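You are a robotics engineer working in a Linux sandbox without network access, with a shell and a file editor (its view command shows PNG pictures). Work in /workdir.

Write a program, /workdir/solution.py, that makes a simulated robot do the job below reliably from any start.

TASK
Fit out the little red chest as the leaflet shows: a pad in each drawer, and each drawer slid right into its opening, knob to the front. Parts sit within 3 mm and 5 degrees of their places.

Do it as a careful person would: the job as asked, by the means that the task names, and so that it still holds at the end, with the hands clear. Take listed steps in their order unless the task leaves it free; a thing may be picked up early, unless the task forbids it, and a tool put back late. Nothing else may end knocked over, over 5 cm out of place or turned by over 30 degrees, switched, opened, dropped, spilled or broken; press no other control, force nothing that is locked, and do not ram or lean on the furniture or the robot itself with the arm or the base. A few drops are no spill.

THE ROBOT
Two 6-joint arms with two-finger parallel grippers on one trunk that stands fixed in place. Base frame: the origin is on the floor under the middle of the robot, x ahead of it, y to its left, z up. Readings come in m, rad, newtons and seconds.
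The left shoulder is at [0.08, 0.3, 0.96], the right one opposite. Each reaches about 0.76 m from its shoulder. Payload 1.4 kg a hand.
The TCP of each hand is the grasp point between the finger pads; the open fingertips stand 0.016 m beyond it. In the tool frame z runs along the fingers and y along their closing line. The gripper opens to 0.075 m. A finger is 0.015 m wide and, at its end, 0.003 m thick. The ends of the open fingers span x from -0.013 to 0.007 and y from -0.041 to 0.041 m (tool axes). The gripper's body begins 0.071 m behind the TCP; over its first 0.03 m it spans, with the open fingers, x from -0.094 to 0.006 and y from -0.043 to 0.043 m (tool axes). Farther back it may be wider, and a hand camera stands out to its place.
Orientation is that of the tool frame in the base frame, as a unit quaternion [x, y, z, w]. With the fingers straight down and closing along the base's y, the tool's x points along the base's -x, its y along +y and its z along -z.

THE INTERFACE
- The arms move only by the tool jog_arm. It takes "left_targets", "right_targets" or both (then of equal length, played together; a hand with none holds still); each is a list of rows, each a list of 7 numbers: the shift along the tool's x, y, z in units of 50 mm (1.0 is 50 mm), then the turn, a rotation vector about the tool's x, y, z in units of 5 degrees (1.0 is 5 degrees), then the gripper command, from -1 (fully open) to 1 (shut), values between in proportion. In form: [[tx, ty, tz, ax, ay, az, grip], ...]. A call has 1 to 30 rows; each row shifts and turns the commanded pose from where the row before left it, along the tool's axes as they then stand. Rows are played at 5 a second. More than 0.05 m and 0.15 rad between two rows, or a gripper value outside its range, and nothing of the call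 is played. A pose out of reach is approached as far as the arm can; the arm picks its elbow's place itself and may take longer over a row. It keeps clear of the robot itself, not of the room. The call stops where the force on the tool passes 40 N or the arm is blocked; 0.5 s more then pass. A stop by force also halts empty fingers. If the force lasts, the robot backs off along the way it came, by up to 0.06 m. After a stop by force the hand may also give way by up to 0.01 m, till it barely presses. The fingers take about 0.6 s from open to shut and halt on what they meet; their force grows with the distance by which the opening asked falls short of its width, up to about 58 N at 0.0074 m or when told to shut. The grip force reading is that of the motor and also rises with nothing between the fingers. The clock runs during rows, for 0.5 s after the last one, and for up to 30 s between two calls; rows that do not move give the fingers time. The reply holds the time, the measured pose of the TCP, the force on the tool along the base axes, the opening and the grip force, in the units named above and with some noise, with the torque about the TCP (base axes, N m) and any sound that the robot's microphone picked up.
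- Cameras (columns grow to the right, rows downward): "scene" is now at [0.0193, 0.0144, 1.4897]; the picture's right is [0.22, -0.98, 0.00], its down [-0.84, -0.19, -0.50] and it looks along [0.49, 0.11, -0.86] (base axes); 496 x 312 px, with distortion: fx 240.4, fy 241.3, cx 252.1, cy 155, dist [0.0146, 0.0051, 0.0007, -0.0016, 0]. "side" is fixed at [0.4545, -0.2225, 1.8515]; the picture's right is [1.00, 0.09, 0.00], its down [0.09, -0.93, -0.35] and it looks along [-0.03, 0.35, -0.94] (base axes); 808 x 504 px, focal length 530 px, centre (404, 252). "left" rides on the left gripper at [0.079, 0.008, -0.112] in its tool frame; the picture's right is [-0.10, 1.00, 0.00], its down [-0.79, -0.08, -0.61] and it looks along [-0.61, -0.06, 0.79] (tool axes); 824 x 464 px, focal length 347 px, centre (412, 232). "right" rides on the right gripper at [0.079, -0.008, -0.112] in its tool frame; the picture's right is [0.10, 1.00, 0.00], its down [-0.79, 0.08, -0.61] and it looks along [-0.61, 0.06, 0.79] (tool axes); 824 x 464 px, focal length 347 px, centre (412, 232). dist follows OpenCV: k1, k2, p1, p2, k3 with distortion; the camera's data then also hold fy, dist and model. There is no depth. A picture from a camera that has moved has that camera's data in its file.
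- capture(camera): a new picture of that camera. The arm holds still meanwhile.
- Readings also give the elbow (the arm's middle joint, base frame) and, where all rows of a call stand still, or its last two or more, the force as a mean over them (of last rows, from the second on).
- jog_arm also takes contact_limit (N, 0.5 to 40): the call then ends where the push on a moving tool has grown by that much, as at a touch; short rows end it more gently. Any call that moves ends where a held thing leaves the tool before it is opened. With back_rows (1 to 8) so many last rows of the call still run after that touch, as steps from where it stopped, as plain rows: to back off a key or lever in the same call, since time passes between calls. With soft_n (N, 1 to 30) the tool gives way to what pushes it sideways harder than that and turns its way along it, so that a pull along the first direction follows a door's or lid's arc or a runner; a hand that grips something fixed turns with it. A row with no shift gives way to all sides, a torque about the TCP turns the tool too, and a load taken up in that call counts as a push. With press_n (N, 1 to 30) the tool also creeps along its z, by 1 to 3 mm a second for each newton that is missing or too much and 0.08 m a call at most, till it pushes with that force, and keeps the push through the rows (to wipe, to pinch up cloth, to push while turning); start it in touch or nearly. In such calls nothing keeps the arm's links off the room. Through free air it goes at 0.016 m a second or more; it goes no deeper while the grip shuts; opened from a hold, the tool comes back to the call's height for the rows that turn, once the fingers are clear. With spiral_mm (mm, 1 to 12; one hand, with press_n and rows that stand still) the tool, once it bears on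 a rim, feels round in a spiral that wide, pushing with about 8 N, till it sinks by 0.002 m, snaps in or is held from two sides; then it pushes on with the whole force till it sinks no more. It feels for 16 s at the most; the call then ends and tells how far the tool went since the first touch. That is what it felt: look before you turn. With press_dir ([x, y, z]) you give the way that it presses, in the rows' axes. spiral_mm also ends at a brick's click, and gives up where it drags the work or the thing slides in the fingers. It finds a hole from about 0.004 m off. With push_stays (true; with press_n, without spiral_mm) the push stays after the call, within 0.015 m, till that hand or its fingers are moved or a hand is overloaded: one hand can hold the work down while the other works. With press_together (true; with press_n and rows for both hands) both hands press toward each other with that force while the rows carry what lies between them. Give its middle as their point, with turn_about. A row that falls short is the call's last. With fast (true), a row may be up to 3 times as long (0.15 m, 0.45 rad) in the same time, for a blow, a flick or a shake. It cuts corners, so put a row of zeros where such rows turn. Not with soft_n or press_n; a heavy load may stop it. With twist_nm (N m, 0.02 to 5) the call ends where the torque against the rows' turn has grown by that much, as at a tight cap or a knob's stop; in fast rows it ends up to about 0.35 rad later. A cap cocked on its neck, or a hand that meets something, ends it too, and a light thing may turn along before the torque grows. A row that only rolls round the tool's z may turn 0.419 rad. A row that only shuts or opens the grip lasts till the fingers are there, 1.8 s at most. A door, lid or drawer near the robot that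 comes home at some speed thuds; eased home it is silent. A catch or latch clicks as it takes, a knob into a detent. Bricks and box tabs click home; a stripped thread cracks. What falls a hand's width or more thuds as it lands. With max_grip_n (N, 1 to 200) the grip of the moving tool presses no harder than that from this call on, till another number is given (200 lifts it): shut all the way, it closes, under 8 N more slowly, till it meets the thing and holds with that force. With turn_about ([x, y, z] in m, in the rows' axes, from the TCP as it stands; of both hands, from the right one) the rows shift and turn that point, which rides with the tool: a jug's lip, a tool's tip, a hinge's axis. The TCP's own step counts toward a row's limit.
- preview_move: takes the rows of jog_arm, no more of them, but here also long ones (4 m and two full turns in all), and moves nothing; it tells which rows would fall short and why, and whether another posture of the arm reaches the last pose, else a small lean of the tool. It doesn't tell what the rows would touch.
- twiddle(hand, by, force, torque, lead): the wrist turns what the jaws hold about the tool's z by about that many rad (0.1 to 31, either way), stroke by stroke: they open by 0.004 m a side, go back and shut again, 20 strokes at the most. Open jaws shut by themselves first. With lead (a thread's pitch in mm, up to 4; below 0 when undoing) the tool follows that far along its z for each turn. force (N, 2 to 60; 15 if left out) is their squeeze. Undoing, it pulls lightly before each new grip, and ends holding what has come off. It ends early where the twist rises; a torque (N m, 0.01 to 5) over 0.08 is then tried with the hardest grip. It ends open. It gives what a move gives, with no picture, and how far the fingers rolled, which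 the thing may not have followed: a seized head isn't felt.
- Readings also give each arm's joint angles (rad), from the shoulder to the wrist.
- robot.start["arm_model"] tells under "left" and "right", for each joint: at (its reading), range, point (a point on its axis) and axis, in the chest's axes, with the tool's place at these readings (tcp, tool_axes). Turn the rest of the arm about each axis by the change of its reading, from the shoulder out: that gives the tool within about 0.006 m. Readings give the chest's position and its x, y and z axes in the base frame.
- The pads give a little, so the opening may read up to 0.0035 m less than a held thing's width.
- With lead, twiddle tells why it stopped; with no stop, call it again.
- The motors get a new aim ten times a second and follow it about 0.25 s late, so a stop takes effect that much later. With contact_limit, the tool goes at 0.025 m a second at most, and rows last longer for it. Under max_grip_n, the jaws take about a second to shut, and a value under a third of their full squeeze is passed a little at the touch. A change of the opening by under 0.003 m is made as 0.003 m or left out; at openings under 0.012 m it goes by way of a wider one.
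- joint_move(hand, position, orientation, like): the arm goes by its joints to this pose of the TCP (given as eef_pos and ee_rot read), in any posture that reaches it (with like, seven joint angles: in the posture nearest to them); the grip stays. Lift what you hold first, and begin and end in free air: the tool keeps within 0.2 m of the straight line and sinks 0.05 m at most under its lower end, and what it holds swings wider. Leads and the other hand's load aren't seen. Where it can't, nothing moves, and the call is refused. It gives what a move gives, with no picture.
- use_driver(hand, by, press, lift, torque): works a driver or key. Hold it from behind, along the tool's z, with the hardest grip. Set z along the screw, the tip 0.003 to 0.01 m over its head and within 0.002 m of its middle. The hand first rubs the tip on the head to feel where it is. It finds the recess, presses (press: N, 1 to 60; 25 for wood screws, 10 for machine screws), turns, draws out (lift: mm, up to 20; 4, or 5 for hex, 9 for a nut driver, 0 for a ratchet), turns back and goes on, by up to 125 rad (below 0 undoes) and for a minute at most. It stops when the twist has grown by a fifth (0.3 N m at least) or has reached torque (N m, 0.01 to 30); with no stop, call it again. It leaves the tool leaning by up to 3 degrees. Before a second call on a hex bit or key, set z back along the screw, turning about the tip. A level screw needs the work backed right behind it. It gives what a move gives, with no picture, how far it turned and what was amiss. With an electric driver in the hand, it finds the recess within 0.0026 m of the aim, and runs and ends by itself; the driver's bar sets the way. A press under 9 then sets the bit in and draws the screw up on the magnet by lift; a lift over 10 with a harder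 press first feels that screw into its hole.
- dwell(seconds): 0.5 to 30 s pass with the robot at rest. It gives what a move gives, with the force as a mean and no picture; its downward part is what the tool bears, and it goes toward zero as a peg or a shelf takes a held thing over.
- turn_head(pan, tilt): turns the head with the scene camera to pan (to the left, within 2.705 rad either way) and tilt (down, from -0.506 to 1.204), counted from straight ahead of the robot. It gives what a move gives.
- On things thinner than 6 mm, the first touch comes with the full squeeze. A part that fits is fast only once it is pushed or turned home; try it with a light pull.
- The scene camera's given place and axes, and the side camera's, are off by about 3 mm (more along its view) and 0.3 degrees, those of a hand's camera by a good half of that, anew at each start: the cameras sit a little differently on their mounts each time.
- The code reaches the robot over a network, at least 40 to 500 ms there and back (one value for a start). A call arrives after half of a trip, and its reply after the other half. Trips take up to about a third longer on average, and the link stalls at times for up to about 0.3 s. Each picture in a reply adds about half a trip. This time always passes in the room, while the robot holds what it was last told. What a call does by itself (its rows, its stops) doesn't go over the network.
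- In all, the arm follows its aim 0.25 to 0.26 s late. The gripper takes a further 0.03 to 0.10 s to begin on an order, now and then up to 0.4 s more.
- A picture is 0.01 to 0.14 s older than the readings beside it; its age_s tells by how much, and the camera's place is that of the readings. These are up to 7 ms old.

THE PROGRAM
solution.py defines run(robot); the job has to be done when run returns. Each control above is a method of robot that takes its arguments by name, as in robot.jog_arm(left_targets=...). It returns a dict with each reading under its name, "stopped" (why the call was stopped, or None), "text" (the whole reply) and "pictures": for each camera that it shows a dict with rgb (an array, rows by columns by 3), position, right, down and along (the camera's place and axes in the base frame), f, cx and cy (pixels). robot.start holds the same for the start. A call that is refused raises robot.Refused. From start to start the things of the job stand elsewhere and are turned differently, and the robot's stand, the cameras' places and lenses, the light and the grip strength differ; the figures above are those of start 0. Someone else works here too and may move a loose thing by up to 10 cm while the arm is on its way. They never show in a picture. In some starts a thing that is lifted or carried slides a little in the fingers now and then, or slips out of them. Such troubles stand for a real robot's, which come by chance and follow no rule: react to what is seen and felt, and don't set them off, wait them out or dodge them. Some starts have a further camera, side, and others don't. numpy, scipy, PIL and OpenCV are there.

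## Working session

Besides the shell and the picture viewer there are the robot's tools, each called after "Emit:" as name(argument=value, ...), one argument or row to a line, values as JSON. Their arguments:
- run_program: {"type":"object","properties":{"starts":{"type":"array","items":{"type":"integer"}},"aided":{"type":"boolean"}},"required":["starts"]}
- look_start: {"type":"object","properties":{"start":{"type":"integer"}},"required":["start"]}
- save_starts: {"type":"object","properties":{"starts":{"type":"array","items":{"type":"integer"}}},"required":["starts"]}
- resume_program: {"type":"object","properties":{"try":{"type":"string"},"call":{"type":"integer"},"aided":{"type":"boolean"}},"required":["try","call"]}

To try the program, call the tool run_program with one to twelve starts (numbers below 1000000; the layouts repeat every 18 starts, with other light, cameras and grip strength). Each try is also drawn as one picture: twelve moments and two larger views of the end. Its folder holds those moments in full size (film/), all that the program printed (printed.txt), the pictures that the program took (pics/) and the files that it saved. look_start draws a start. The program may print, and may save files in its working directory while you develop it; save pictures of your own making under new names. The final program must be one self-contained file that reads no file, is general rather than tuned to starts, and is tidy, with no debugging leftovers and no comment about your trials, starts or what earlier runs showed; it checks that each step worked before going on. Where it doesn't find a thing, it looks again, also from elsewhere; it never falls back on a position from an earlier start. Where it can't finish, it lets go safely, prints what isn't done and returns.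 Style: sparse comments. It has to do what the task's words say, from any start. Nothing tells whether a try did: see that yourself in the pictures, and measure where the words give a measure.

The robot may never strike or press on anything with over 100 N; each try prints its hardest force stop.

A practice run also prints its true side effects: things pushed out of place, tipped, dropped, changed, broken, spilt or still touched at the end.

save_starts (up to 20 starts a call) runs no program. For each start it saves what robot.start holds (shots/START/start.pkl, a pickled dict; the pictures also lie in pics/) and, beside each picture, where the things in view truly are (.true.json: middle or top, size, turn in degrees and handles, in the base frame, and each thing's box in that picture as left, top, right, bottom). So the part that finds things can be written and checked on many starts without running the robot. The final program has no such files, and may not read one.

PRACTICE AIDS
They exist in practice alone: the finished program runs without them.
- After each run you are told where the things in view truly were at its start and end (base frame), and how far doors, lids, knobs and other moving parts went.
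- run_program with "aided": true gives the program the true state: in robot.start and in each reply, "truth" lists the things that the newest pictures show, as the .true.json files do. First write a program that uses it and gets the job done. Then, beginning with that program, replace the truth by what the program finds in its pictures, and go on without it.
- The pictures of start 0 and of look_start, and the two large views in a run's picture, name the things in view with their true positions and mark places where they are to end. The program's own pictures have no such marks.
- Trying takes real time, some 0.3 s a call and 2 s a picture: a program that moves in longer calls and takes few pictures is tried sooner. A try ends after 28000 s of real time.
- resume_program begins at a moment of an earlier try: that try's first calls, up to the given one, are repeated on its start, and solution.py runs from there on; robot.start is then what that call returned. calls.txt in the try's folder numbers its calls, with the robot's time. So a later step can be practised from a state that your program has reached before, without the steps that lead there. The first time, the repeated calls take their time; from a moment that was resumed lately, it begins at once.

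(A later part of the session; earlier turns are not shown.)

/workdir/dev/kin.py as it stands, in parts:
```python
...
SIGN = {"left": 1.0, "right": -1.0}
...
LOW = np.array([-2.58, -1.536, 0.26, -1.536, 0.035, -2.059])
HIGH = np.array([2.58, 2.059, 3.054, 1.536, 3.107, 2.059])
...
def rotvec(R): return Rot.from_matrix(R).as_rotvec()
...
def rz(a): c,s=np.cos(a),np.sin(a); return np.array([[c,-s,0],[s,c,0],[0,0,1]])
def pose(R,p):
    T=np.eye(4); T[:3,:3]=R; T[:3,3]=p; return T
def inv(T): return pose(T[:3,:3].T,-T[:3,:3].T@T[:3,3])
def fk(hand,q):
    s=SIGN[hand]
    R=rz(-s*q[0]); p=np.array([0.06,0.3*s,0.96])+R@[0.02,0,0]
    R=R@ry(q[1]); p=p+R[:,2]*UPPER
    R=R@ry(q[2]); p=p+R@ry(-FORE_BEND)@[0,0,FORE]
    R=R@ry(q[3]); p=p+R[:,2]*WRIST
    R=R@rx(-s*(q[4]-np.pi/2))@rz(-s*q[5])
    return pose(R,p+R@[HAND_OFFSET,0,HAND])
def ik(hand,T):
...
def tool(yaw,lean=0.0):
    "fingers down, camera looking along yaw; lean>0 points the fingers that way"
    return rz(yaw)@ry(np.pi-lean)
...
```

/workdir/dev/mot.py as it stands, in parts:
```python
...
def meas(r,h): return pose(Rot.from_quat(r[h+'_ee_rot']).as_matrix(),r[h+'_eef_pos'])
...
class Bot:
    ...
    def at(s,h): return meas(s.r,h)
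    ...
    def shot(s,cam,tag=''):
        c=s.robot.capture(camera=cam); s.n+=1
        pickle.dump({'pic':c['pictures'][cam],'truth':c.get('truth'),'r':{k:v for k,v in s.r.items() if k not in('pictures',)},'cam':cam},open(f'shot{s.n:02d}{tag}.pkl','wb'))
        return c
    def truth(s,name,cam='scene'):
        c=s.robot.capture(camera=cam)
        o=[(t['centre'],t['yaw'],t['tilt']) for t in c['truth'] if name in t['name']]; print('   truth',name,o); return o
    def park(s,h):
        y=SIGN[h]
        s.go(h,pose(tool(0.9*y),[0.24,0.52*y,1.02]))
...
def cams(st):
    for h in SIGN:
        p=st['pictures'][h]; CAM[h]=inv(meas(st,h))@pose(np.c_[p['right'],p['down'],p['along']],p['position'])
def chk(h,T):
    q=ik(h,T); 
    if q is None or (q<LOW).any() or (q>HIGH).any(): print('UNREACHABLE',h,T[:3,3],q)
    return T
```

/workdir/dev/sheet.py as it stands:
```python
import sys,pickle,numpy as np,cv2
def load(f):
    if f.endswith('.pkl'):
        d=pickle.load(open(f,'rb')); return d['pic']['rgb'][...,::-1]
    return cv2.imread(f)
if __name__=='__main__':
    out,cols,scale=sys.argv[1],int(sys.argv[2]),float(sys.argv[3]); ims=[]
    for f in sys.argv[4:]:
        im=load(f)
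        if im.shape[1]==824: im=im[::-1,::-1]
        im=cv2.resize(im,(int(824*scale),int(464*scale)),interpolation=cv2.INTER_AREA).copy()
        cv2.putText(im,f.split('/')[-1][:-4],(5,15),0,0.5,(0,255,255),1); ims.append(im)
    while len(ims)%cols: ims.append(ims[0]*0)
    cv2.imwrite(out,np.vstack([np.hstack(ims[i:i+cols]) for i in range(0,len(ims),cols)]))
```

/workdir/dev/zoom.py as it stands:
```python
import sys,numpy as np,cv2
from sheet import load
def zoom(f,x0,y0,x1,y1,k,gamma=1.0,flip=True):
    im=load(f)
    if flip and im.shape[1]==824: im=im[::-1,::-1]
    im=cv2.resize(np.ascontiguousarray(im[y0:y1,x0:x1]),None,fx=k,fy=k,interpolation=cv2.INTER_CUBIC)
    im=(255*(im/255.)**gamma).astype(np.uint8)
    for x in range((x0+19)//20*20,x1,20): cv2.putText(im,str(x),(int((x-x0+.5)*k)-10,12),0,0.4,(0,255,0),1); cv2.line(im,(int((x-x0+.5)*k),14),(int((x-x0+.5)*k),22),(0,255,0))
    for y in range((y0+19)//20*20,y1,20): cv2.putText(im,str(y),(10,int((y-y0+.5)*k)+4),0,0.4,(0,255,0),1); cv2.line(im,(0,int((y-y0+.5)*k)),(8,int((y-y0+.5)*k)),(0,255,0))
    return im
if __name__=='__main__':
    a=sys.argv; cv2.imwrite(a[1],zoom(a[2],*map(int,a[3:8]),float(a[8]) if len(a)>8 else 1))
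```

View /workdir/dev/a.png

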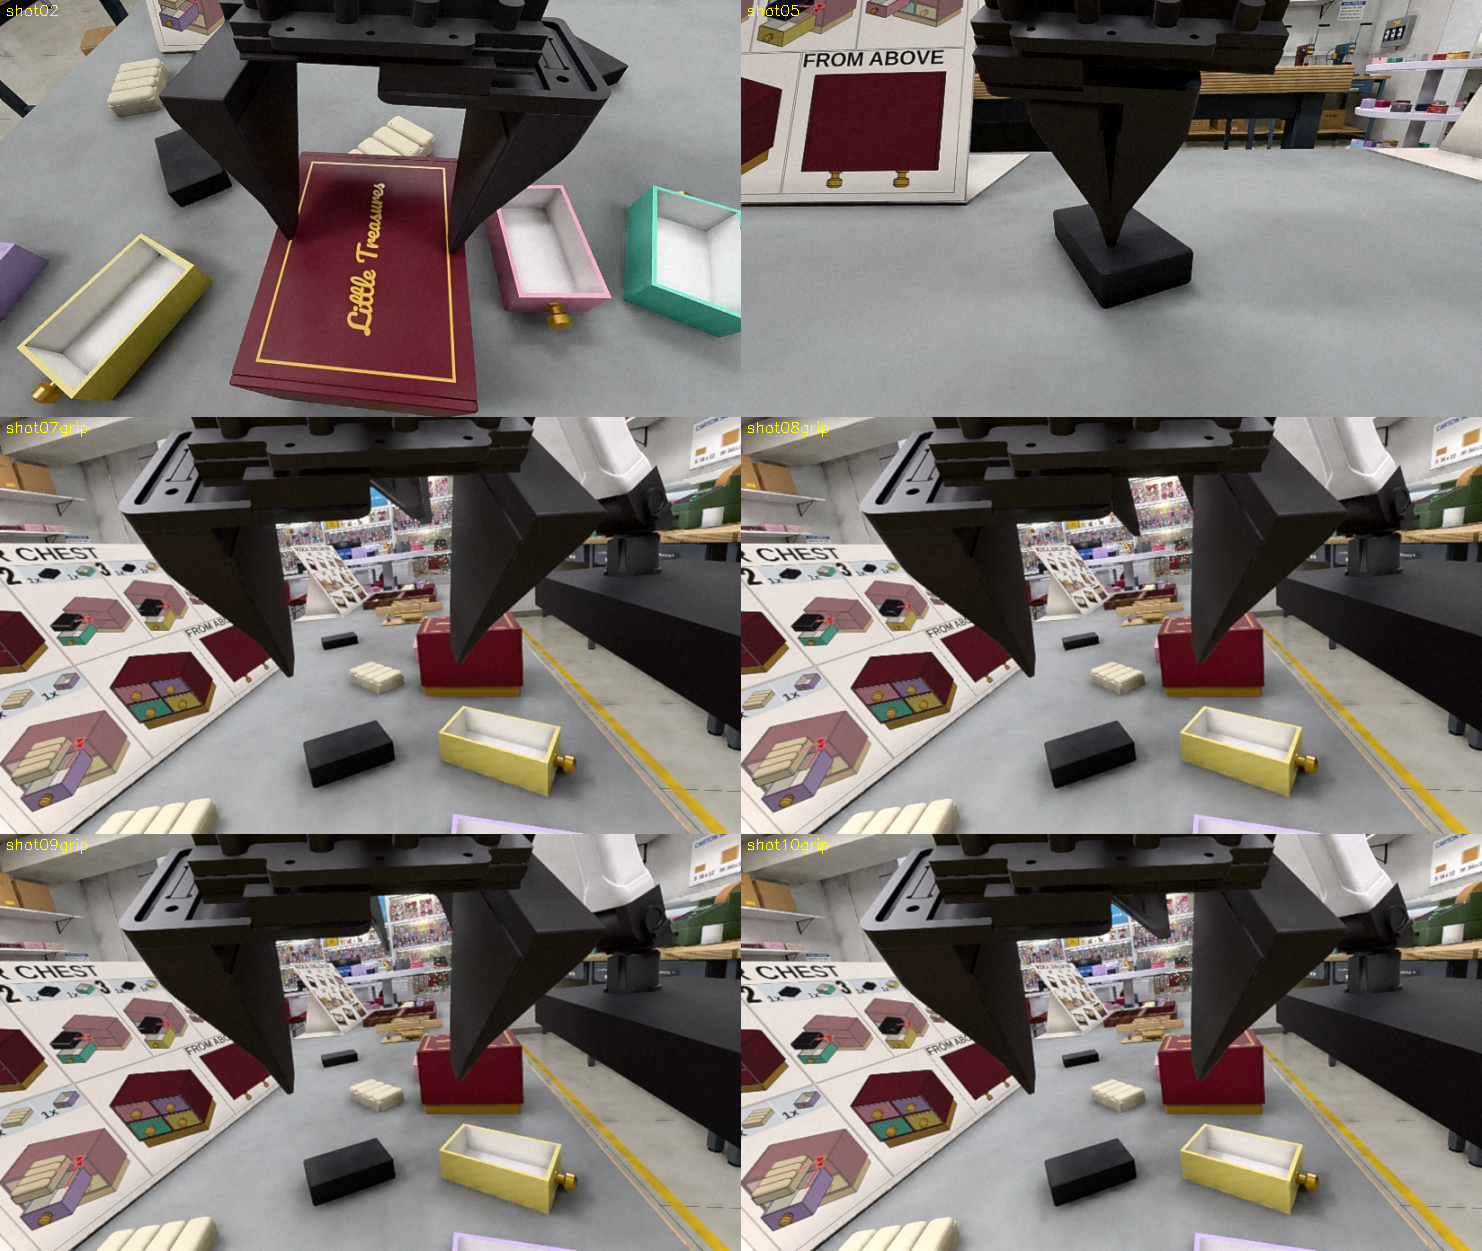

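```bash
cd /workdir/dev; python3 -c "
from zoom import *
a=zoom('../runs/004_start8/shot17open.pkl',130,0,730,310,2,0.5)
b=zoom('../runs/004_start8/shot14open.pkl',130,0,730,310,2,0.5)
cv2.imwrite('a.png',np.vstack([a,b]))"
```

```text
(no output)
```

View /workdir/dev/a.png

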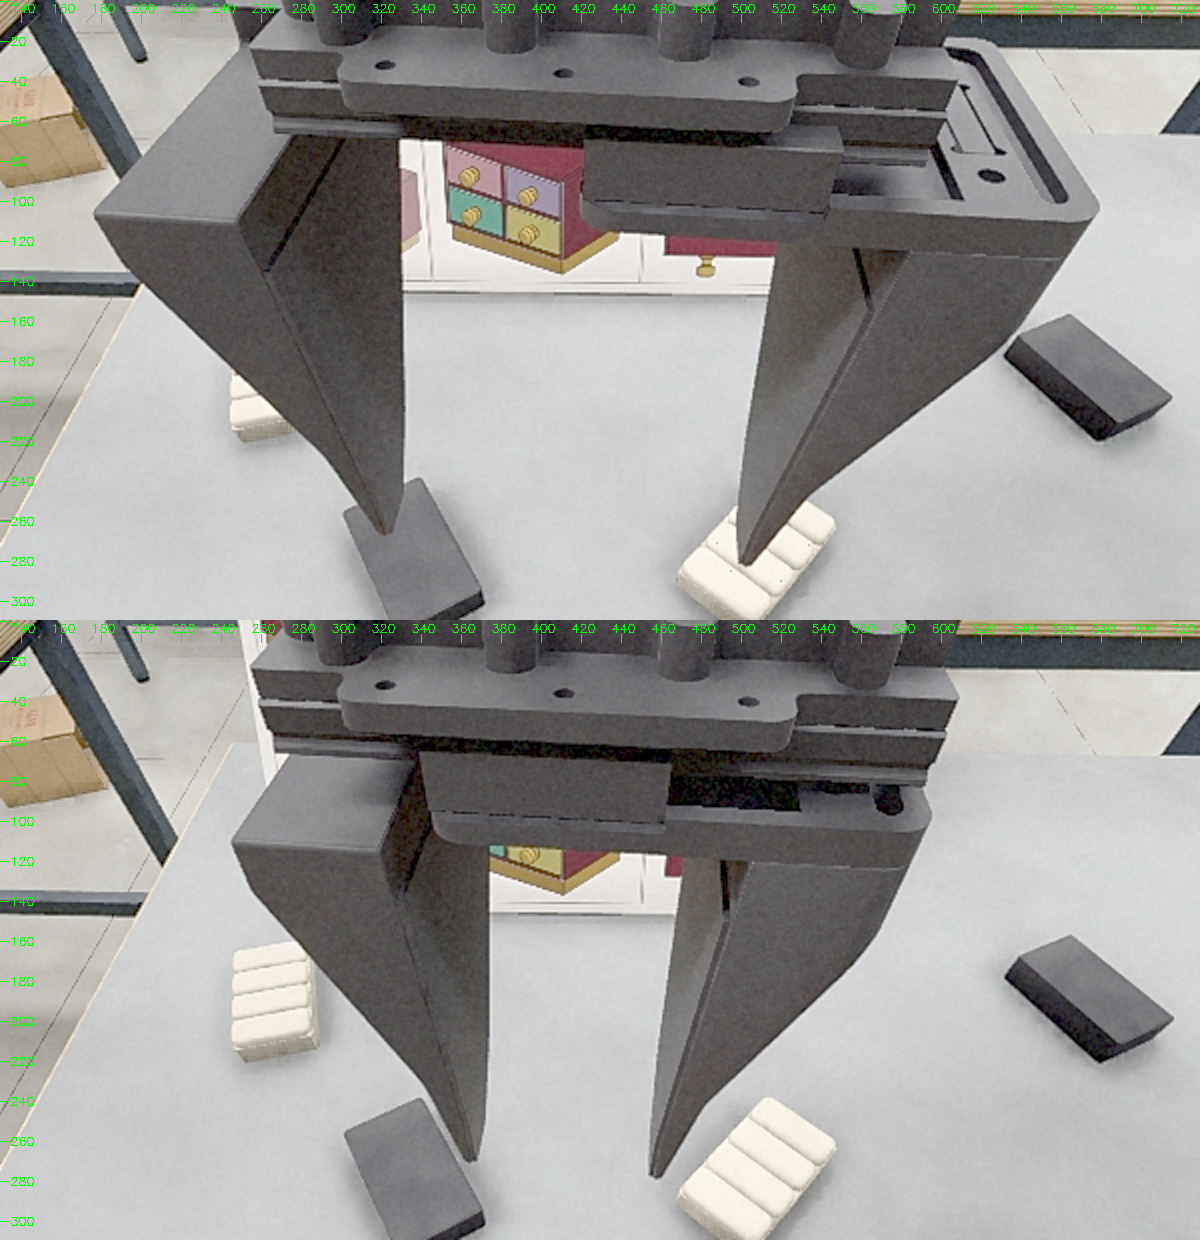

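```bash
cd /workdir/dev; cat > fing.py <<'E'
import numpy as np,pickle
from kin import *
from mot import meas
np.set_printoptions(precision=1,suppress=True,linewidth=160)
d=pickle.load(open('../runs/004_start8/shot17open.pkl','rb')); p=d['pic']
C=inv(meas(d['r'],'right'))@pose(np.c_[p['right'],p['down'],p['along']],p['position']); print(C*1000)
def ray(X,Y):
    u=823-(130+X/2-.5); v=463-(Y/2-.5); return C[:3,:3]@[(u-411.5)/346.7,(v-231.5)/346.7,1]
o=C[:3,3]
for s,L in((1,[((386,533),(473,1160)),((330,460),(423,1085)),((121,258),(251,888)),((95,213),(233,843)),((240,220),(383,848)),((266,270),(402,893))]),(-1,[((747,566),(656,1177)),((805,497),(703,1100)),((1013,335),(873,937)),((1063,257),(908,865)),((1098,207),(930,820)),((872,310),(727,915)),((585,215),(435,828))])):
    for a,b in L:
        r1,r2=ray(*a),ray(b[0],b[1]-620); o1=o-[0,s*0.0375,0]; o2=o-[0,s*0.0185,0]
        t=np.linalg.lstsq(np.c_[r1,-r2],o2-o1,rcond=None)[0]; print(s,(o1+t[0]*r1)*1000,(o2+t[1]*r2)*1000)
print('inner plane')
for s,L in((1,[(391,531),(403,495),(405,400),(400,140),(266,270)]),(-1,[(743,564),(737,540),(742,480),(776,243),(872,310)])):
    for a in L:
        r=ray(*a); print(s,(o+r*(s*0.0375-o[1])/r[1])*1000)
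E
python3 fing.py
cd ..; cat > solution.py <<'E'
import sys
sys.path.insert(0,'/workdir/dev')
from mot import *
def run(robot):
    b=Bot(robot); cams(robot.start)
    b.park('left'); h='right'
    go=lambda T,**k: b.go(h,chk(h,T),**k)
    c=np.array([0.507,-0.064,0]); C=pose(rz(np.radians(93)),c)
    corner=(C@[-0.0635,0.047,0,1])[:3]; a=np.radians(48); d=np.array([np.cos(a),np.sin(a),0])
    P=lambda s,z: pose(tool(a,0.62),corner+d*s+[0,0,z])
    go(P(-0.03,0.88)); b.shot(h)
    go(P(-0.03,0.80)); b.shot(h)
    go(P(-0.03,0.79)); go(P(0.014,0.79),step=0.01); b.shot(h); b.truth('chest','side')
    go(P(0.014,0.79),g=1,max_grip_n=8); go(P(0.014,0.79)); b.shot(h); b.truth('chest','side')
    for t in (-0.25,-0.5,-0.75,-1.0):
        go(pose(np.eye(3),c)@pose(rz(t),[0,0,0])@pose(np.eye(3),-c)@P(0.014,0.79),ang=0.06); b.truth('chest','side')
    b.shot(h)
    T=b.cmd[h].copy(); T[0,3]-=0.04; go(T,step=0.01); b.truth('chest','side')
    T=T.copy(); T[2,3]+=0.02; go(T,step=0.01); b.truth('chest','side'); b.shot(h)
    T=T.copy(); T[2,3]-=0.02; go(T,step=0.01); go(T,g=-1); b.truth('chest','side')
E
```

```text
[[  97.2 -785.9 -610.6   78.6]
 [ 995.2   76.4   60.    -7.9]
 [  -0.5 -613.6  789.7 -112.1]
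 [   0.     0.     0.  1000. ]]
1 [ 2.7  0.6 15.1] [ 2.7  0.6 15.1]
1 [-2.6  9.9 -2.5] [-2.9  9.9 -2.8]
1 [  1.9  25.1 -52.5] [  2.   25.1 -52.3]
1 [  2.   24.9 -59.7] [  2.2  24.9 -59.5]
1 [  2.7   4.4 -60.4] [  2.7   4.4 -60.4]
1 [  3.8   2.9 -53.5] [  3.4   2.9 -54. ]
-1 [ 3.1 -1.4 15.6] [ 2.9 -1.4 15.4]
-1 [ 0.8 -7.5 -7.1] [-0.5 -7.7 -8.2]
-1 [  1.  -24.4 -48.1] [  0.2 -24.5 -49.1]
-1 [ -0.7 -25.3 -59.5] [ -0.9 -25.3 -59.8]
-1 [ -0.2 -25.1 -66.7] [ -0.1 -25.1 -66.5]
-1 [  3.2  -3.7 -52.6] [  2.7  -3.7 -53.2]
-1 [  1.2  34.5 -62.9] [  1.3  34.5 -62.8]
inner plane
1 [ 1.6 37.5 16. ]
1 [-8.6 37.5 16.8]
1 [-23.   37.5   0.6]
1 [-52.3  37.5 -43.2]
1 [  8.3  37.5 -57. ]
-1 [  4.3 -37.5  12.9]
-1 [ -3.9 -37.5  16.8]
-1 [-14.  -37.5   8.5]
-1 [-41.2 -37.5 -32.2]
-1 [ 11.5 -37.5 -59.1]
```

Emit:
run_program(
  starts=[7],
  aided=true,
)

```text
start 7: the program ran to its end; ended at 41 s after 30 calls; force stops 0; side effects: none; picture: runs/005_start7/film.png
truly, at the start (base frame, m): drawer chest case middle [0.507, -0.064, 0.785], turned 93.0 degrees; card drawer middle [0.372, -0.304, 0.755], turned -91.0 degrees; brooch pad middle [0.55, 0.188, 0.751], turned -90.0 degrees; card drawer middle [0.335, 0.074, 0.755], turned -62.0 degrees; brooch pad middle [0.685, -0.311, 0.751], turned -78.0 degrees; card drawer middle [0.354, -0.179, 0.755], turned -133.0 degrees; ring pad middle [0.617, 0.277, 0.751], turned -87.0 degrees; card drawer middle [0.337, 0.25, 0.755], turned -89.0 degrees; ring pad middle [0.516, -0.199, 0.751], turned 69.0 degrees
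truly, at the end (base frame, m): drawer chest case middle [0.513, -0.036, 0.785], turned 104.0 degrees; card drawer middle [0.372, -0.304, 0.755], turned -91.0 degrees; brooch pad middle [0.55, 0.188, 0.751], turned -90.0 degrees; card drawer middle [0.335, 0.074, 0.755], turned -62.0 degrees; brooch pad middle [0.685, -0.311, 0.751], turned -78.0 degrees; card drawer middle [0.354, -0.179, 0.755], turned -133.0 degrees; ring pad middle [0.617, 0.277, 0.751], turned -87.0 degrees; card drawer middle [0.337, 0.25, 0.755], turned -89.0 degrees; ring pad middle [0.516, -0.199, 0.751], turned 69.0 degrees; leaflet middle [0.784, 0.008, 0.873], turned -98.0 degrees; movement cover middle [0.485, -0.5, 0.756], turned 0.0 degrees
left 3.8 at [0.2384 0.5186 1.0213] err [-1.6 -1.4  1.3] [ 0.5 -0.3 -0.1] None [-2.3, -2.8, -3.2] 0.075 0.1
right 6.5 at [ 0.4437 -0.1509  0.885 ] err [0.4 1.3 5. ] [ 0.1 -0.3 -0.3] None [0.7, -0.1, 1.9] 0.075 0.0
right 8.6 at [ 0.4445 -0.1513  0.8048] err [1.2 0.9 4.8] [ 0.1 -0.3 -0.3] None [1.9, -0.7, 2.7] 0.075 0.0
right 10.3 at [ 0.4447 -0.1507  0.7945] err [1.4 1.5 4.5] [ 0.2 -0.2 -0.3] None [0.1, 0.1, 1.4] 0.075 0.1
right 12.1 at [ 0.4725 -0.1207  0.7929] err [-0.3 -1.2  2.9] [ 0.6 -0.5  0.1] None [-6.8, -2.4, 2.7] 0.075 0.1
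   truth chest [([0.507, -0.064, 0.785], 93.0, 0)]
right 19.0 at [ 0.4746 -0.1234  0.7928] err [ 1.8 -3.9  2.8] [-0.4 -0.6 -0.8] None [-1.1, 0.0, 1.1] 0.0009 0.6
right 20.1 at [ 0.4746 -0.1234  0.7928] err [ 1.8 -3.9  2.8] [-0.4 -0.6 -0.8] None [-1.1, -0.2, 1.4] 0.0009 0.1
   truth chest [([0.514, -0.038, 0.785], 106.0, 0)]
right 23.7 at [ 0.4582 -0.1103  0.7858] err [-1.9 -1.  -4.2] [-0.2  0.7  0.3] None [3.3, -0.1, -1.1] 0.0 41.4
   truth chest [([0.513, -0.036, 0.785], 104.0, 0)]
right 26.2 at [ 0.4513 -0.0976  0.787 ] err [ 0.9 -1.3 -3. ] [0.2 0.4 0.2] None [4.2, 1.5, -1.4] 0.0 41.5
   truth chest [([0.513, -0.036, 0.785], 104.0, 0)]
right 28.8 at [ 0.444  -0.0822  0.7924] err [-0.1 -1.   2.4] [ 0.3 -0.2  0.2] None [-0.2, -0.1, 1.3] 0.0 41.9
   truth chest [([0.513, -0.036, 0.785], 104.0, 0)]
right 31.3 at [ 0.4422 -0.066   0.7931] err [ 0.4 -0.8  3.1] [ 0.4 -0.4  0.4] None [-2.2, -3.3, 1.6] 0.0 41.7
   truth chest [([0.513, -0.036, 0.785], 104.0, 0)]
right 34.2 at [ 0.4006 -0.0669  0.787 ] err [-1.2 -1.7 -3. ] [-0.4  0.9  0.1] None [3.5, 1.4, -1.4] 0.0 41.8
   truth chest [([0.513, -0.036, 0.785], 104.0, 0)]
right 36.2 at [ 0.3996 -0.0676  0.8026] err [-2.2 -2.4 -7.4] [-0.4  0.9  0.2] None [0.0, 0.2, -1.6] 0.0 41.3
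   truth chest [([0.513, -0.036, 0.785], 104.0, 0)]
right 39.0 at [ 0.4034 -0.0642  0.7948] err [1.6 1.  4.8] [ 0.5 -0.2  0.2] None [-0.8, -0.5, 1.7] 0.0 41.5
right 40.5 at [ 0.4031 -0.0649  0.7941] err [1.3 0.3 4.1] [ 0.4 -0.3  0.2] None [-0.4, -0.7, 0.8] 0.0747 0.1
   truth chest [([0.513, -0.036, 0.785], 104.0, 0)]
```

```bash
cd /workdir/dev
cat > chk.py <<'E'
import pickle,numpy as np,json,glob,cv2
from kin import *
from mot import meas
np.set_printoptions(precision=3,suppress=True,linewidth=200)
for s in range(18):
    st=pickle.load(open(f'../shots/{s}/start.pkl','rb')); P=st['pictures']; p=P['scene']
    o=[]
    for h in SIGN:
        q=P[h]; C=inv(meas(st,h))@pose(np.c_[q['right'],q['down'],q['along']],q['position']); o+=[C[:3,3],C[:3,2],q['f'],q.get('dist')]
    print(s,p['position'],p['f'],p.get('model'),p.get('dist'),*o)
E
python3 chk.py | cut -c1-230; cd ..; python3 dev/sheet.py dev/a.png 3 0.8 shots/{6,7,8,9,10,11,12,13,14,15,16,17}/pics/000_side.png
```

```text
0 [0.019 0.014 1.49 ] 240.4 radial [ 0.015  0.005  0.001 -0.002  0.   ] [ 0.079  0.009 -0.112] [-0.61 -0.06  0.79] 346.7 None [ 0.079 -0.008 -0.112] [-0.61   0.062  0.79 ] 346.7 None
1 [0.02  0.013 1.49 ] 245.1 radial [ 0.015  0.005  0.001 -0.002  0.   ] [ 0.078  0.008 -0.112] [-0.609 -0.059  0.791] 346.7 None [ 0.079 -0.007 -0.112] [-0.61   0.061  0.79 ] 346.7 None
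2 [ 0.023 -0.003  1.492] 199.9 radial [ 0.015  0.005  0.001 -0.002  0.   ] [ 0.078  0.008 -0.112] [-0.61  -0.06   0.791] 346.7 None [ 0.079 -0.007 -0.112] [-0.61  0.06  0.79] 346.7 None
3 [ 0.018 -0.007  1.488] 229.8 radial [ 0.015  0.005  0.001 -0.002  0.   ] [ 0.078  0.008 -0.112] [-0.609 -0.057  0.791] 346.7 None [ 0.079 -0.007 -0.112] [-0.61   0.061  0.79 ] 346.7 None
4 [0.018 0.001 1.487] 199.7 radial [ 0.015  0.005  0.001 -0.002  0.   ] [ 0.078  0.008 -0.112] [-0.607 -0.06   0.792] 346.7 None [ 0.078 -0.008 -0.112] [-0.607  0.061  0.792] 346.7 None
5 [ 0.009 -0.028  1.485] 203.6 radial [ 0.015  0.005  0.001 -0.002  0.   ] [ 0.078  0.008 -0.112] [-0.61  -0.059  0.79 ] 346.7 None [ 0.079 -0.008 -0.112] [-0.609  0.061  0.791] 346.7 None
6 [0.025 0.026 1.5  ] 188.5 radial [ 0.015  0.005  0.001 -0.002  0.   ] [ 0.079  0.008 -0.112] [-0.61  -0.059  0.79 ] 346.7 None [ 0.079 -0.008 -0.112] [-0.61  0.06  0.79] 346.7 None
7 [0.02  0.005 1.49 ] 218.4 radial [ 0.015  0.005  0.001 -0.002  0.   ] [ 0.079  0.008 -0.112] [-0.609 -0.059  0.791] 346.7 None [ 0.079 -0.007 -0.112] [-0.608  0.06   0.792] 346.7 None
8 [ 0.016 -0.021  1.489] 255.3 radial [ 0.015  0.005  0.001 -0.002  0.   ] [ 0.08   0.007 -0.111] [-0.61 -0.06  0.79] 346.7 None [ 0.079 -0.008 -0.112] [-0.61  0.06  0.79] 346.7 None
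9 [ 0.016 -0.031  1.492] 229.8 radial [ 0.015  0.005  0.001 -0.002  0.   ] [ 0.08   0.008 -0.111] [-0.61 -0.06  0.79] 346.7 None [ 0.079 -0.008 -0.112] [-0.609  0.06   0.791] 346.7 None
10 [ 0.013 -0.022  1.486] 247.7 radial [ 0.015  0.005  0.001 -0.002  0.   ] [ 0.08   0.007 -0.112] [-0.61 -0.06  0.79] 346.7 None [ 0.079 -0.008 -0.112] [-0.61   0.059  0.791] 346.7 None
11 [ 0.02  -0.002  1.488] 243.6 radial [ 0.015  0.005  0.001 -0.002  0.   ] [ 0.079  0.007 -0.112] [-0.611 -0.06   0.789] 346.7 None [ 0.078 -0.007 -0.112] [-0.611  0.059  0.79 ] 346.7 None
12 [ 0.019 -0.015  1.488] 195.0 radial [ 0.015  0.005  0.001 -0.002  0.   ] [ 0.08   0.008 -0.112] [-0.608 -0.059  0.791] 346.7 None [ 0.079 -0.008 -0.112] [-0.609  0.061  0.791] 346.7 None
13 [0.022 0.005 1.491] 233.3 radial [ 0.015  0.005  0.001 -0.002  0.   ] [ 0.079  0.007 -0.112] [-0.609 -0.06   0.791] 346.7 None [ 0.079 -0.008 -0.112] [-0.609  0.06   0.791] 346.7 None
14 [ 0.02  -0.008  1.489] 190.7 radial [ 0.015  0.005  0.001 -0.002  0.   ] [ 0.079  0.007 -0.112] [-0.609 -0.059  0.791] 346.7 None [ 0.078 -0.008 -0.112] [-0.609  0.061  0.791] 346.7 None
15 [0.021 0.004 1.49 ] 198.9 radial [ 0.015  0.005  0.001 -0.002  0.   ] [ 0.079  0.007 -0.112] [-0.61 -0.06  0.79] 346.7 None [ 0.079 -0.008 -0.112] [-0.611  0.059  0.79 ] 346.7 None
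16 [0.019 0.004 1.488] 227.9 radial [ 0.015  0.005  0.001 -0.002  0.   ] [ 0.078  0.007 -0.112] [-0.608 -0.059  0.792] 346.7 None [ 0.079 -0.007 -0.112] [-0.609  0.059  0.791] 346.7 None
17 [ 0.015 -0.032  1.492] 224.6 radial [ 0.015  0.005  0.001 -0.002  0.   ] [ 0.08   0.008 -0.112] [-0.61  -0.062  0.79 ] 346.7 None [ 0.079 -0.008 -0.112] [-0.61   0.059  0.79 ] 346.7 None
```

View /workdir/dev/a.png

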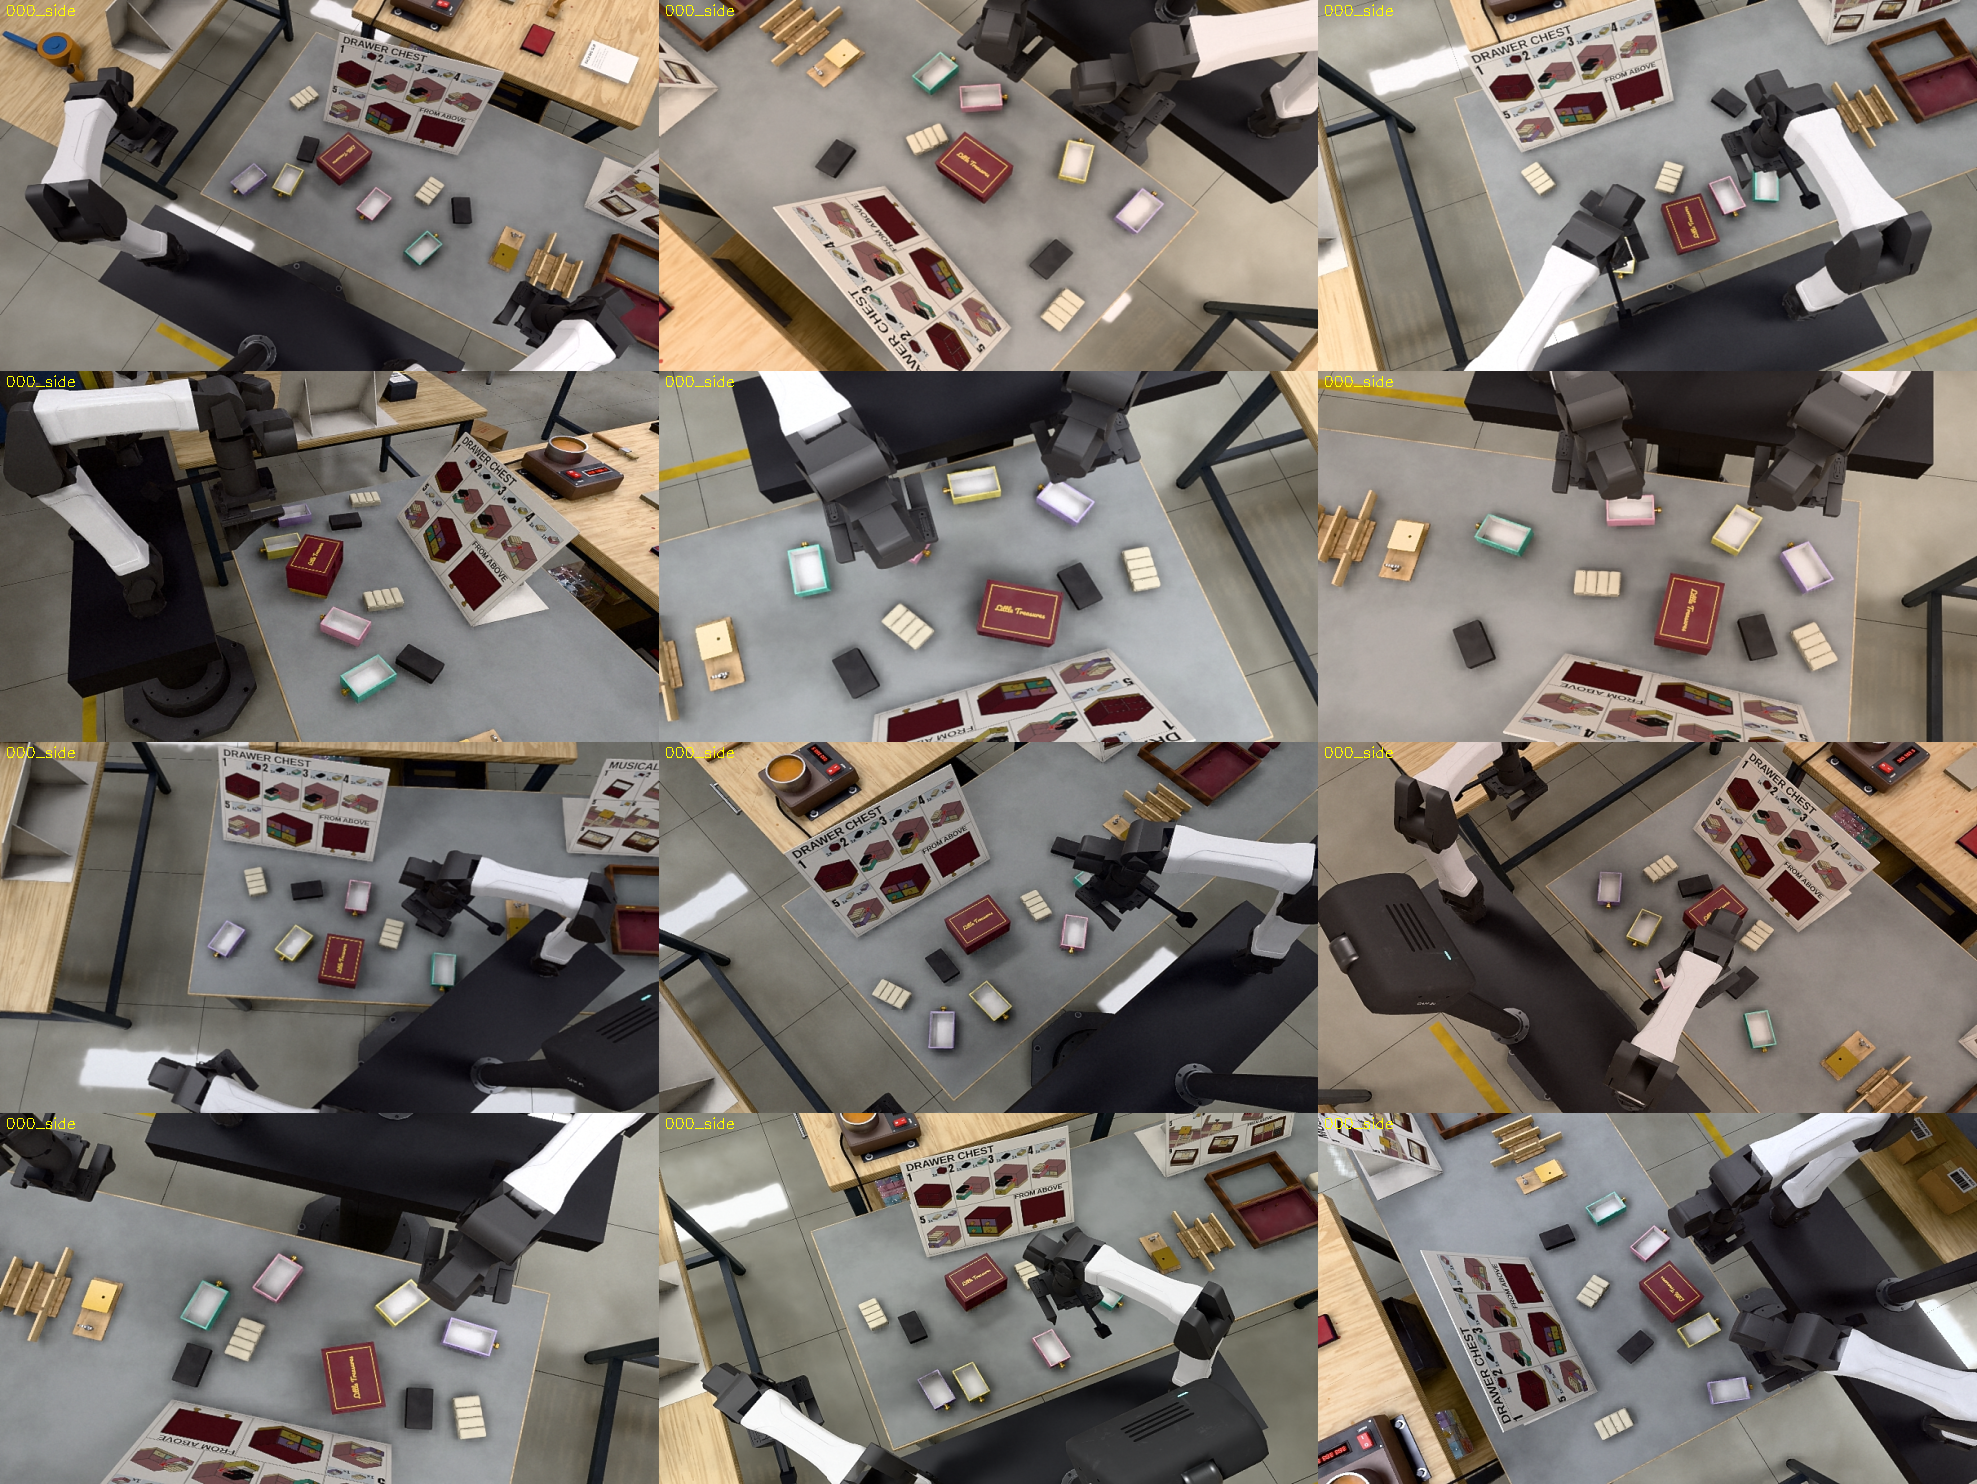

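```bash
cd /workdir; cat >> dev/mot.py <<'E'
def ok(h,T,m=0.05):
    q=ik(h,T); return q is not None and (q>LOW+m).all() and (q<HIGH-m).all() and q[2]>0.45
def jgo(b,h,q1,g=None):
    if g is not None: b.g[h]=g
    q0=ik(h,b.cmd[h])
    for n in range(1,200):
        P=[fk(h,q0+(q1-q0)*i/n) for i in range(n+1)]
        D=[inv(A)@B for A,B in zip(P,P[1:])]
        if max(np.linalg.norm(d[:3,3]) for d in D)<0.045 and max(np.linalg.norm(rotvec(d[:3,:3])) for d in D)<0.14: break
    R=[[*(d[:3,3]/0.05),*(np.degrees(rotvec(d[:3,:3]))/5),b.g[h]] for d in D]; R=np.array(R).tolist()
    for i in range(0,len(R),30): b.r=b.robot.jog_arm(**{h+'_targets':R[i:i+30]})
    b.cmd[h]=P[-1]; M=b.at(h); print(h,'jgo',n,np.round((M[:3,3]-P[-1][:3,3])*1000,1),b.r['stopped'])
PARK=np.array([-1.15,-0.1,1.85,1.3,np.pi/2,0])
E
cat > solution.py <<'E'
import sys
sys.path.insert(0,'/workdir/dev')
from mot import *
def run(robot):
    b=Bot(robot); cams(robot.start)
    for h in SIGN: jgo(b,h,PARK)
    robot.turn_head(pan=0.0,tilt=1.05)
    tr=b.shot('scene')['truth']
    chest=[t for t in tr if 'chest' in t['name']][0]
    rng=np.random.default_rng(int(chest['centre'][0]*1000))
    for h in SIGN:
        todo=[t for t in tr if t['name'] in('card drawer','ring pad','brooch pad','drawer chest case') and (t['centre'][1]*SIGN[h]>0 or t is chest)]
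        for t in todo:
            c=np.array(t['centre']); rad=np.arctan2(c[1]-0.3*SIGN[h],c[0]-0.06); a=np.radians(t['yaw']+90)
            if np.cos(a-rad)<-0.2: a+=np.pi
            best=None
            for yaw,back in ((a,0),(rad,0.02),(rad,0.06),(rad,0.1)):
                for lean in ((0.5,0.3,0) if rng.random()<0.5 or t is chest else (0,0.3,0.5)):
                    bk=back+(0.12 if t is chest else 0)
                    p=c-bk*np.array([np.cos(yaw),np.sin(yaw),0]); p[2]=0.82
                    T=pose(tool(yaw,lean),p)
                    pts=[p,(T@[0.09,0,-0.12,1])[:3],(T@[-0.09,0,-0.07,1])[:3]]
                    if t is not chest and min(np.hypot(*(x-chest['centre'])[:2])+(1 if x[2]>0.88 else 0) for x in pts)<0.14: T[2,3]=0.875
                    if t is chest: T[2,3]=0.84
                    U=T.copy(); U[2,3]=0.89
                    if best is None and ok(h,T) and ok(h,U) and pts[1][0]>0.19: best=T,U
            if best is None: continue
            jgo(b,h,ik(h,best[1])); b.go(h,best[0],quiet=True); b.shot(h,'_'+t['name'].split()[-2]); b.go(h,best[1],quiet=True)
            if t['name']=='card drawer' and not hasattr(b,'did') and chest['yaw']>100:
                b.did=1; b.go(h,best[0],quiet=True)
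                for ax in range(3):
                    for d in (4,8,12,8,4,0,-4,0):
                        T=best[0].copy(); T[ax,3]+=d/1000; b.go(h,T,quiet=True); b.shot(h,'_step')
                b.go(h,best[1],quiet=True)
        jgo(b,h,PARK)
E
```

```text
(no output)
```

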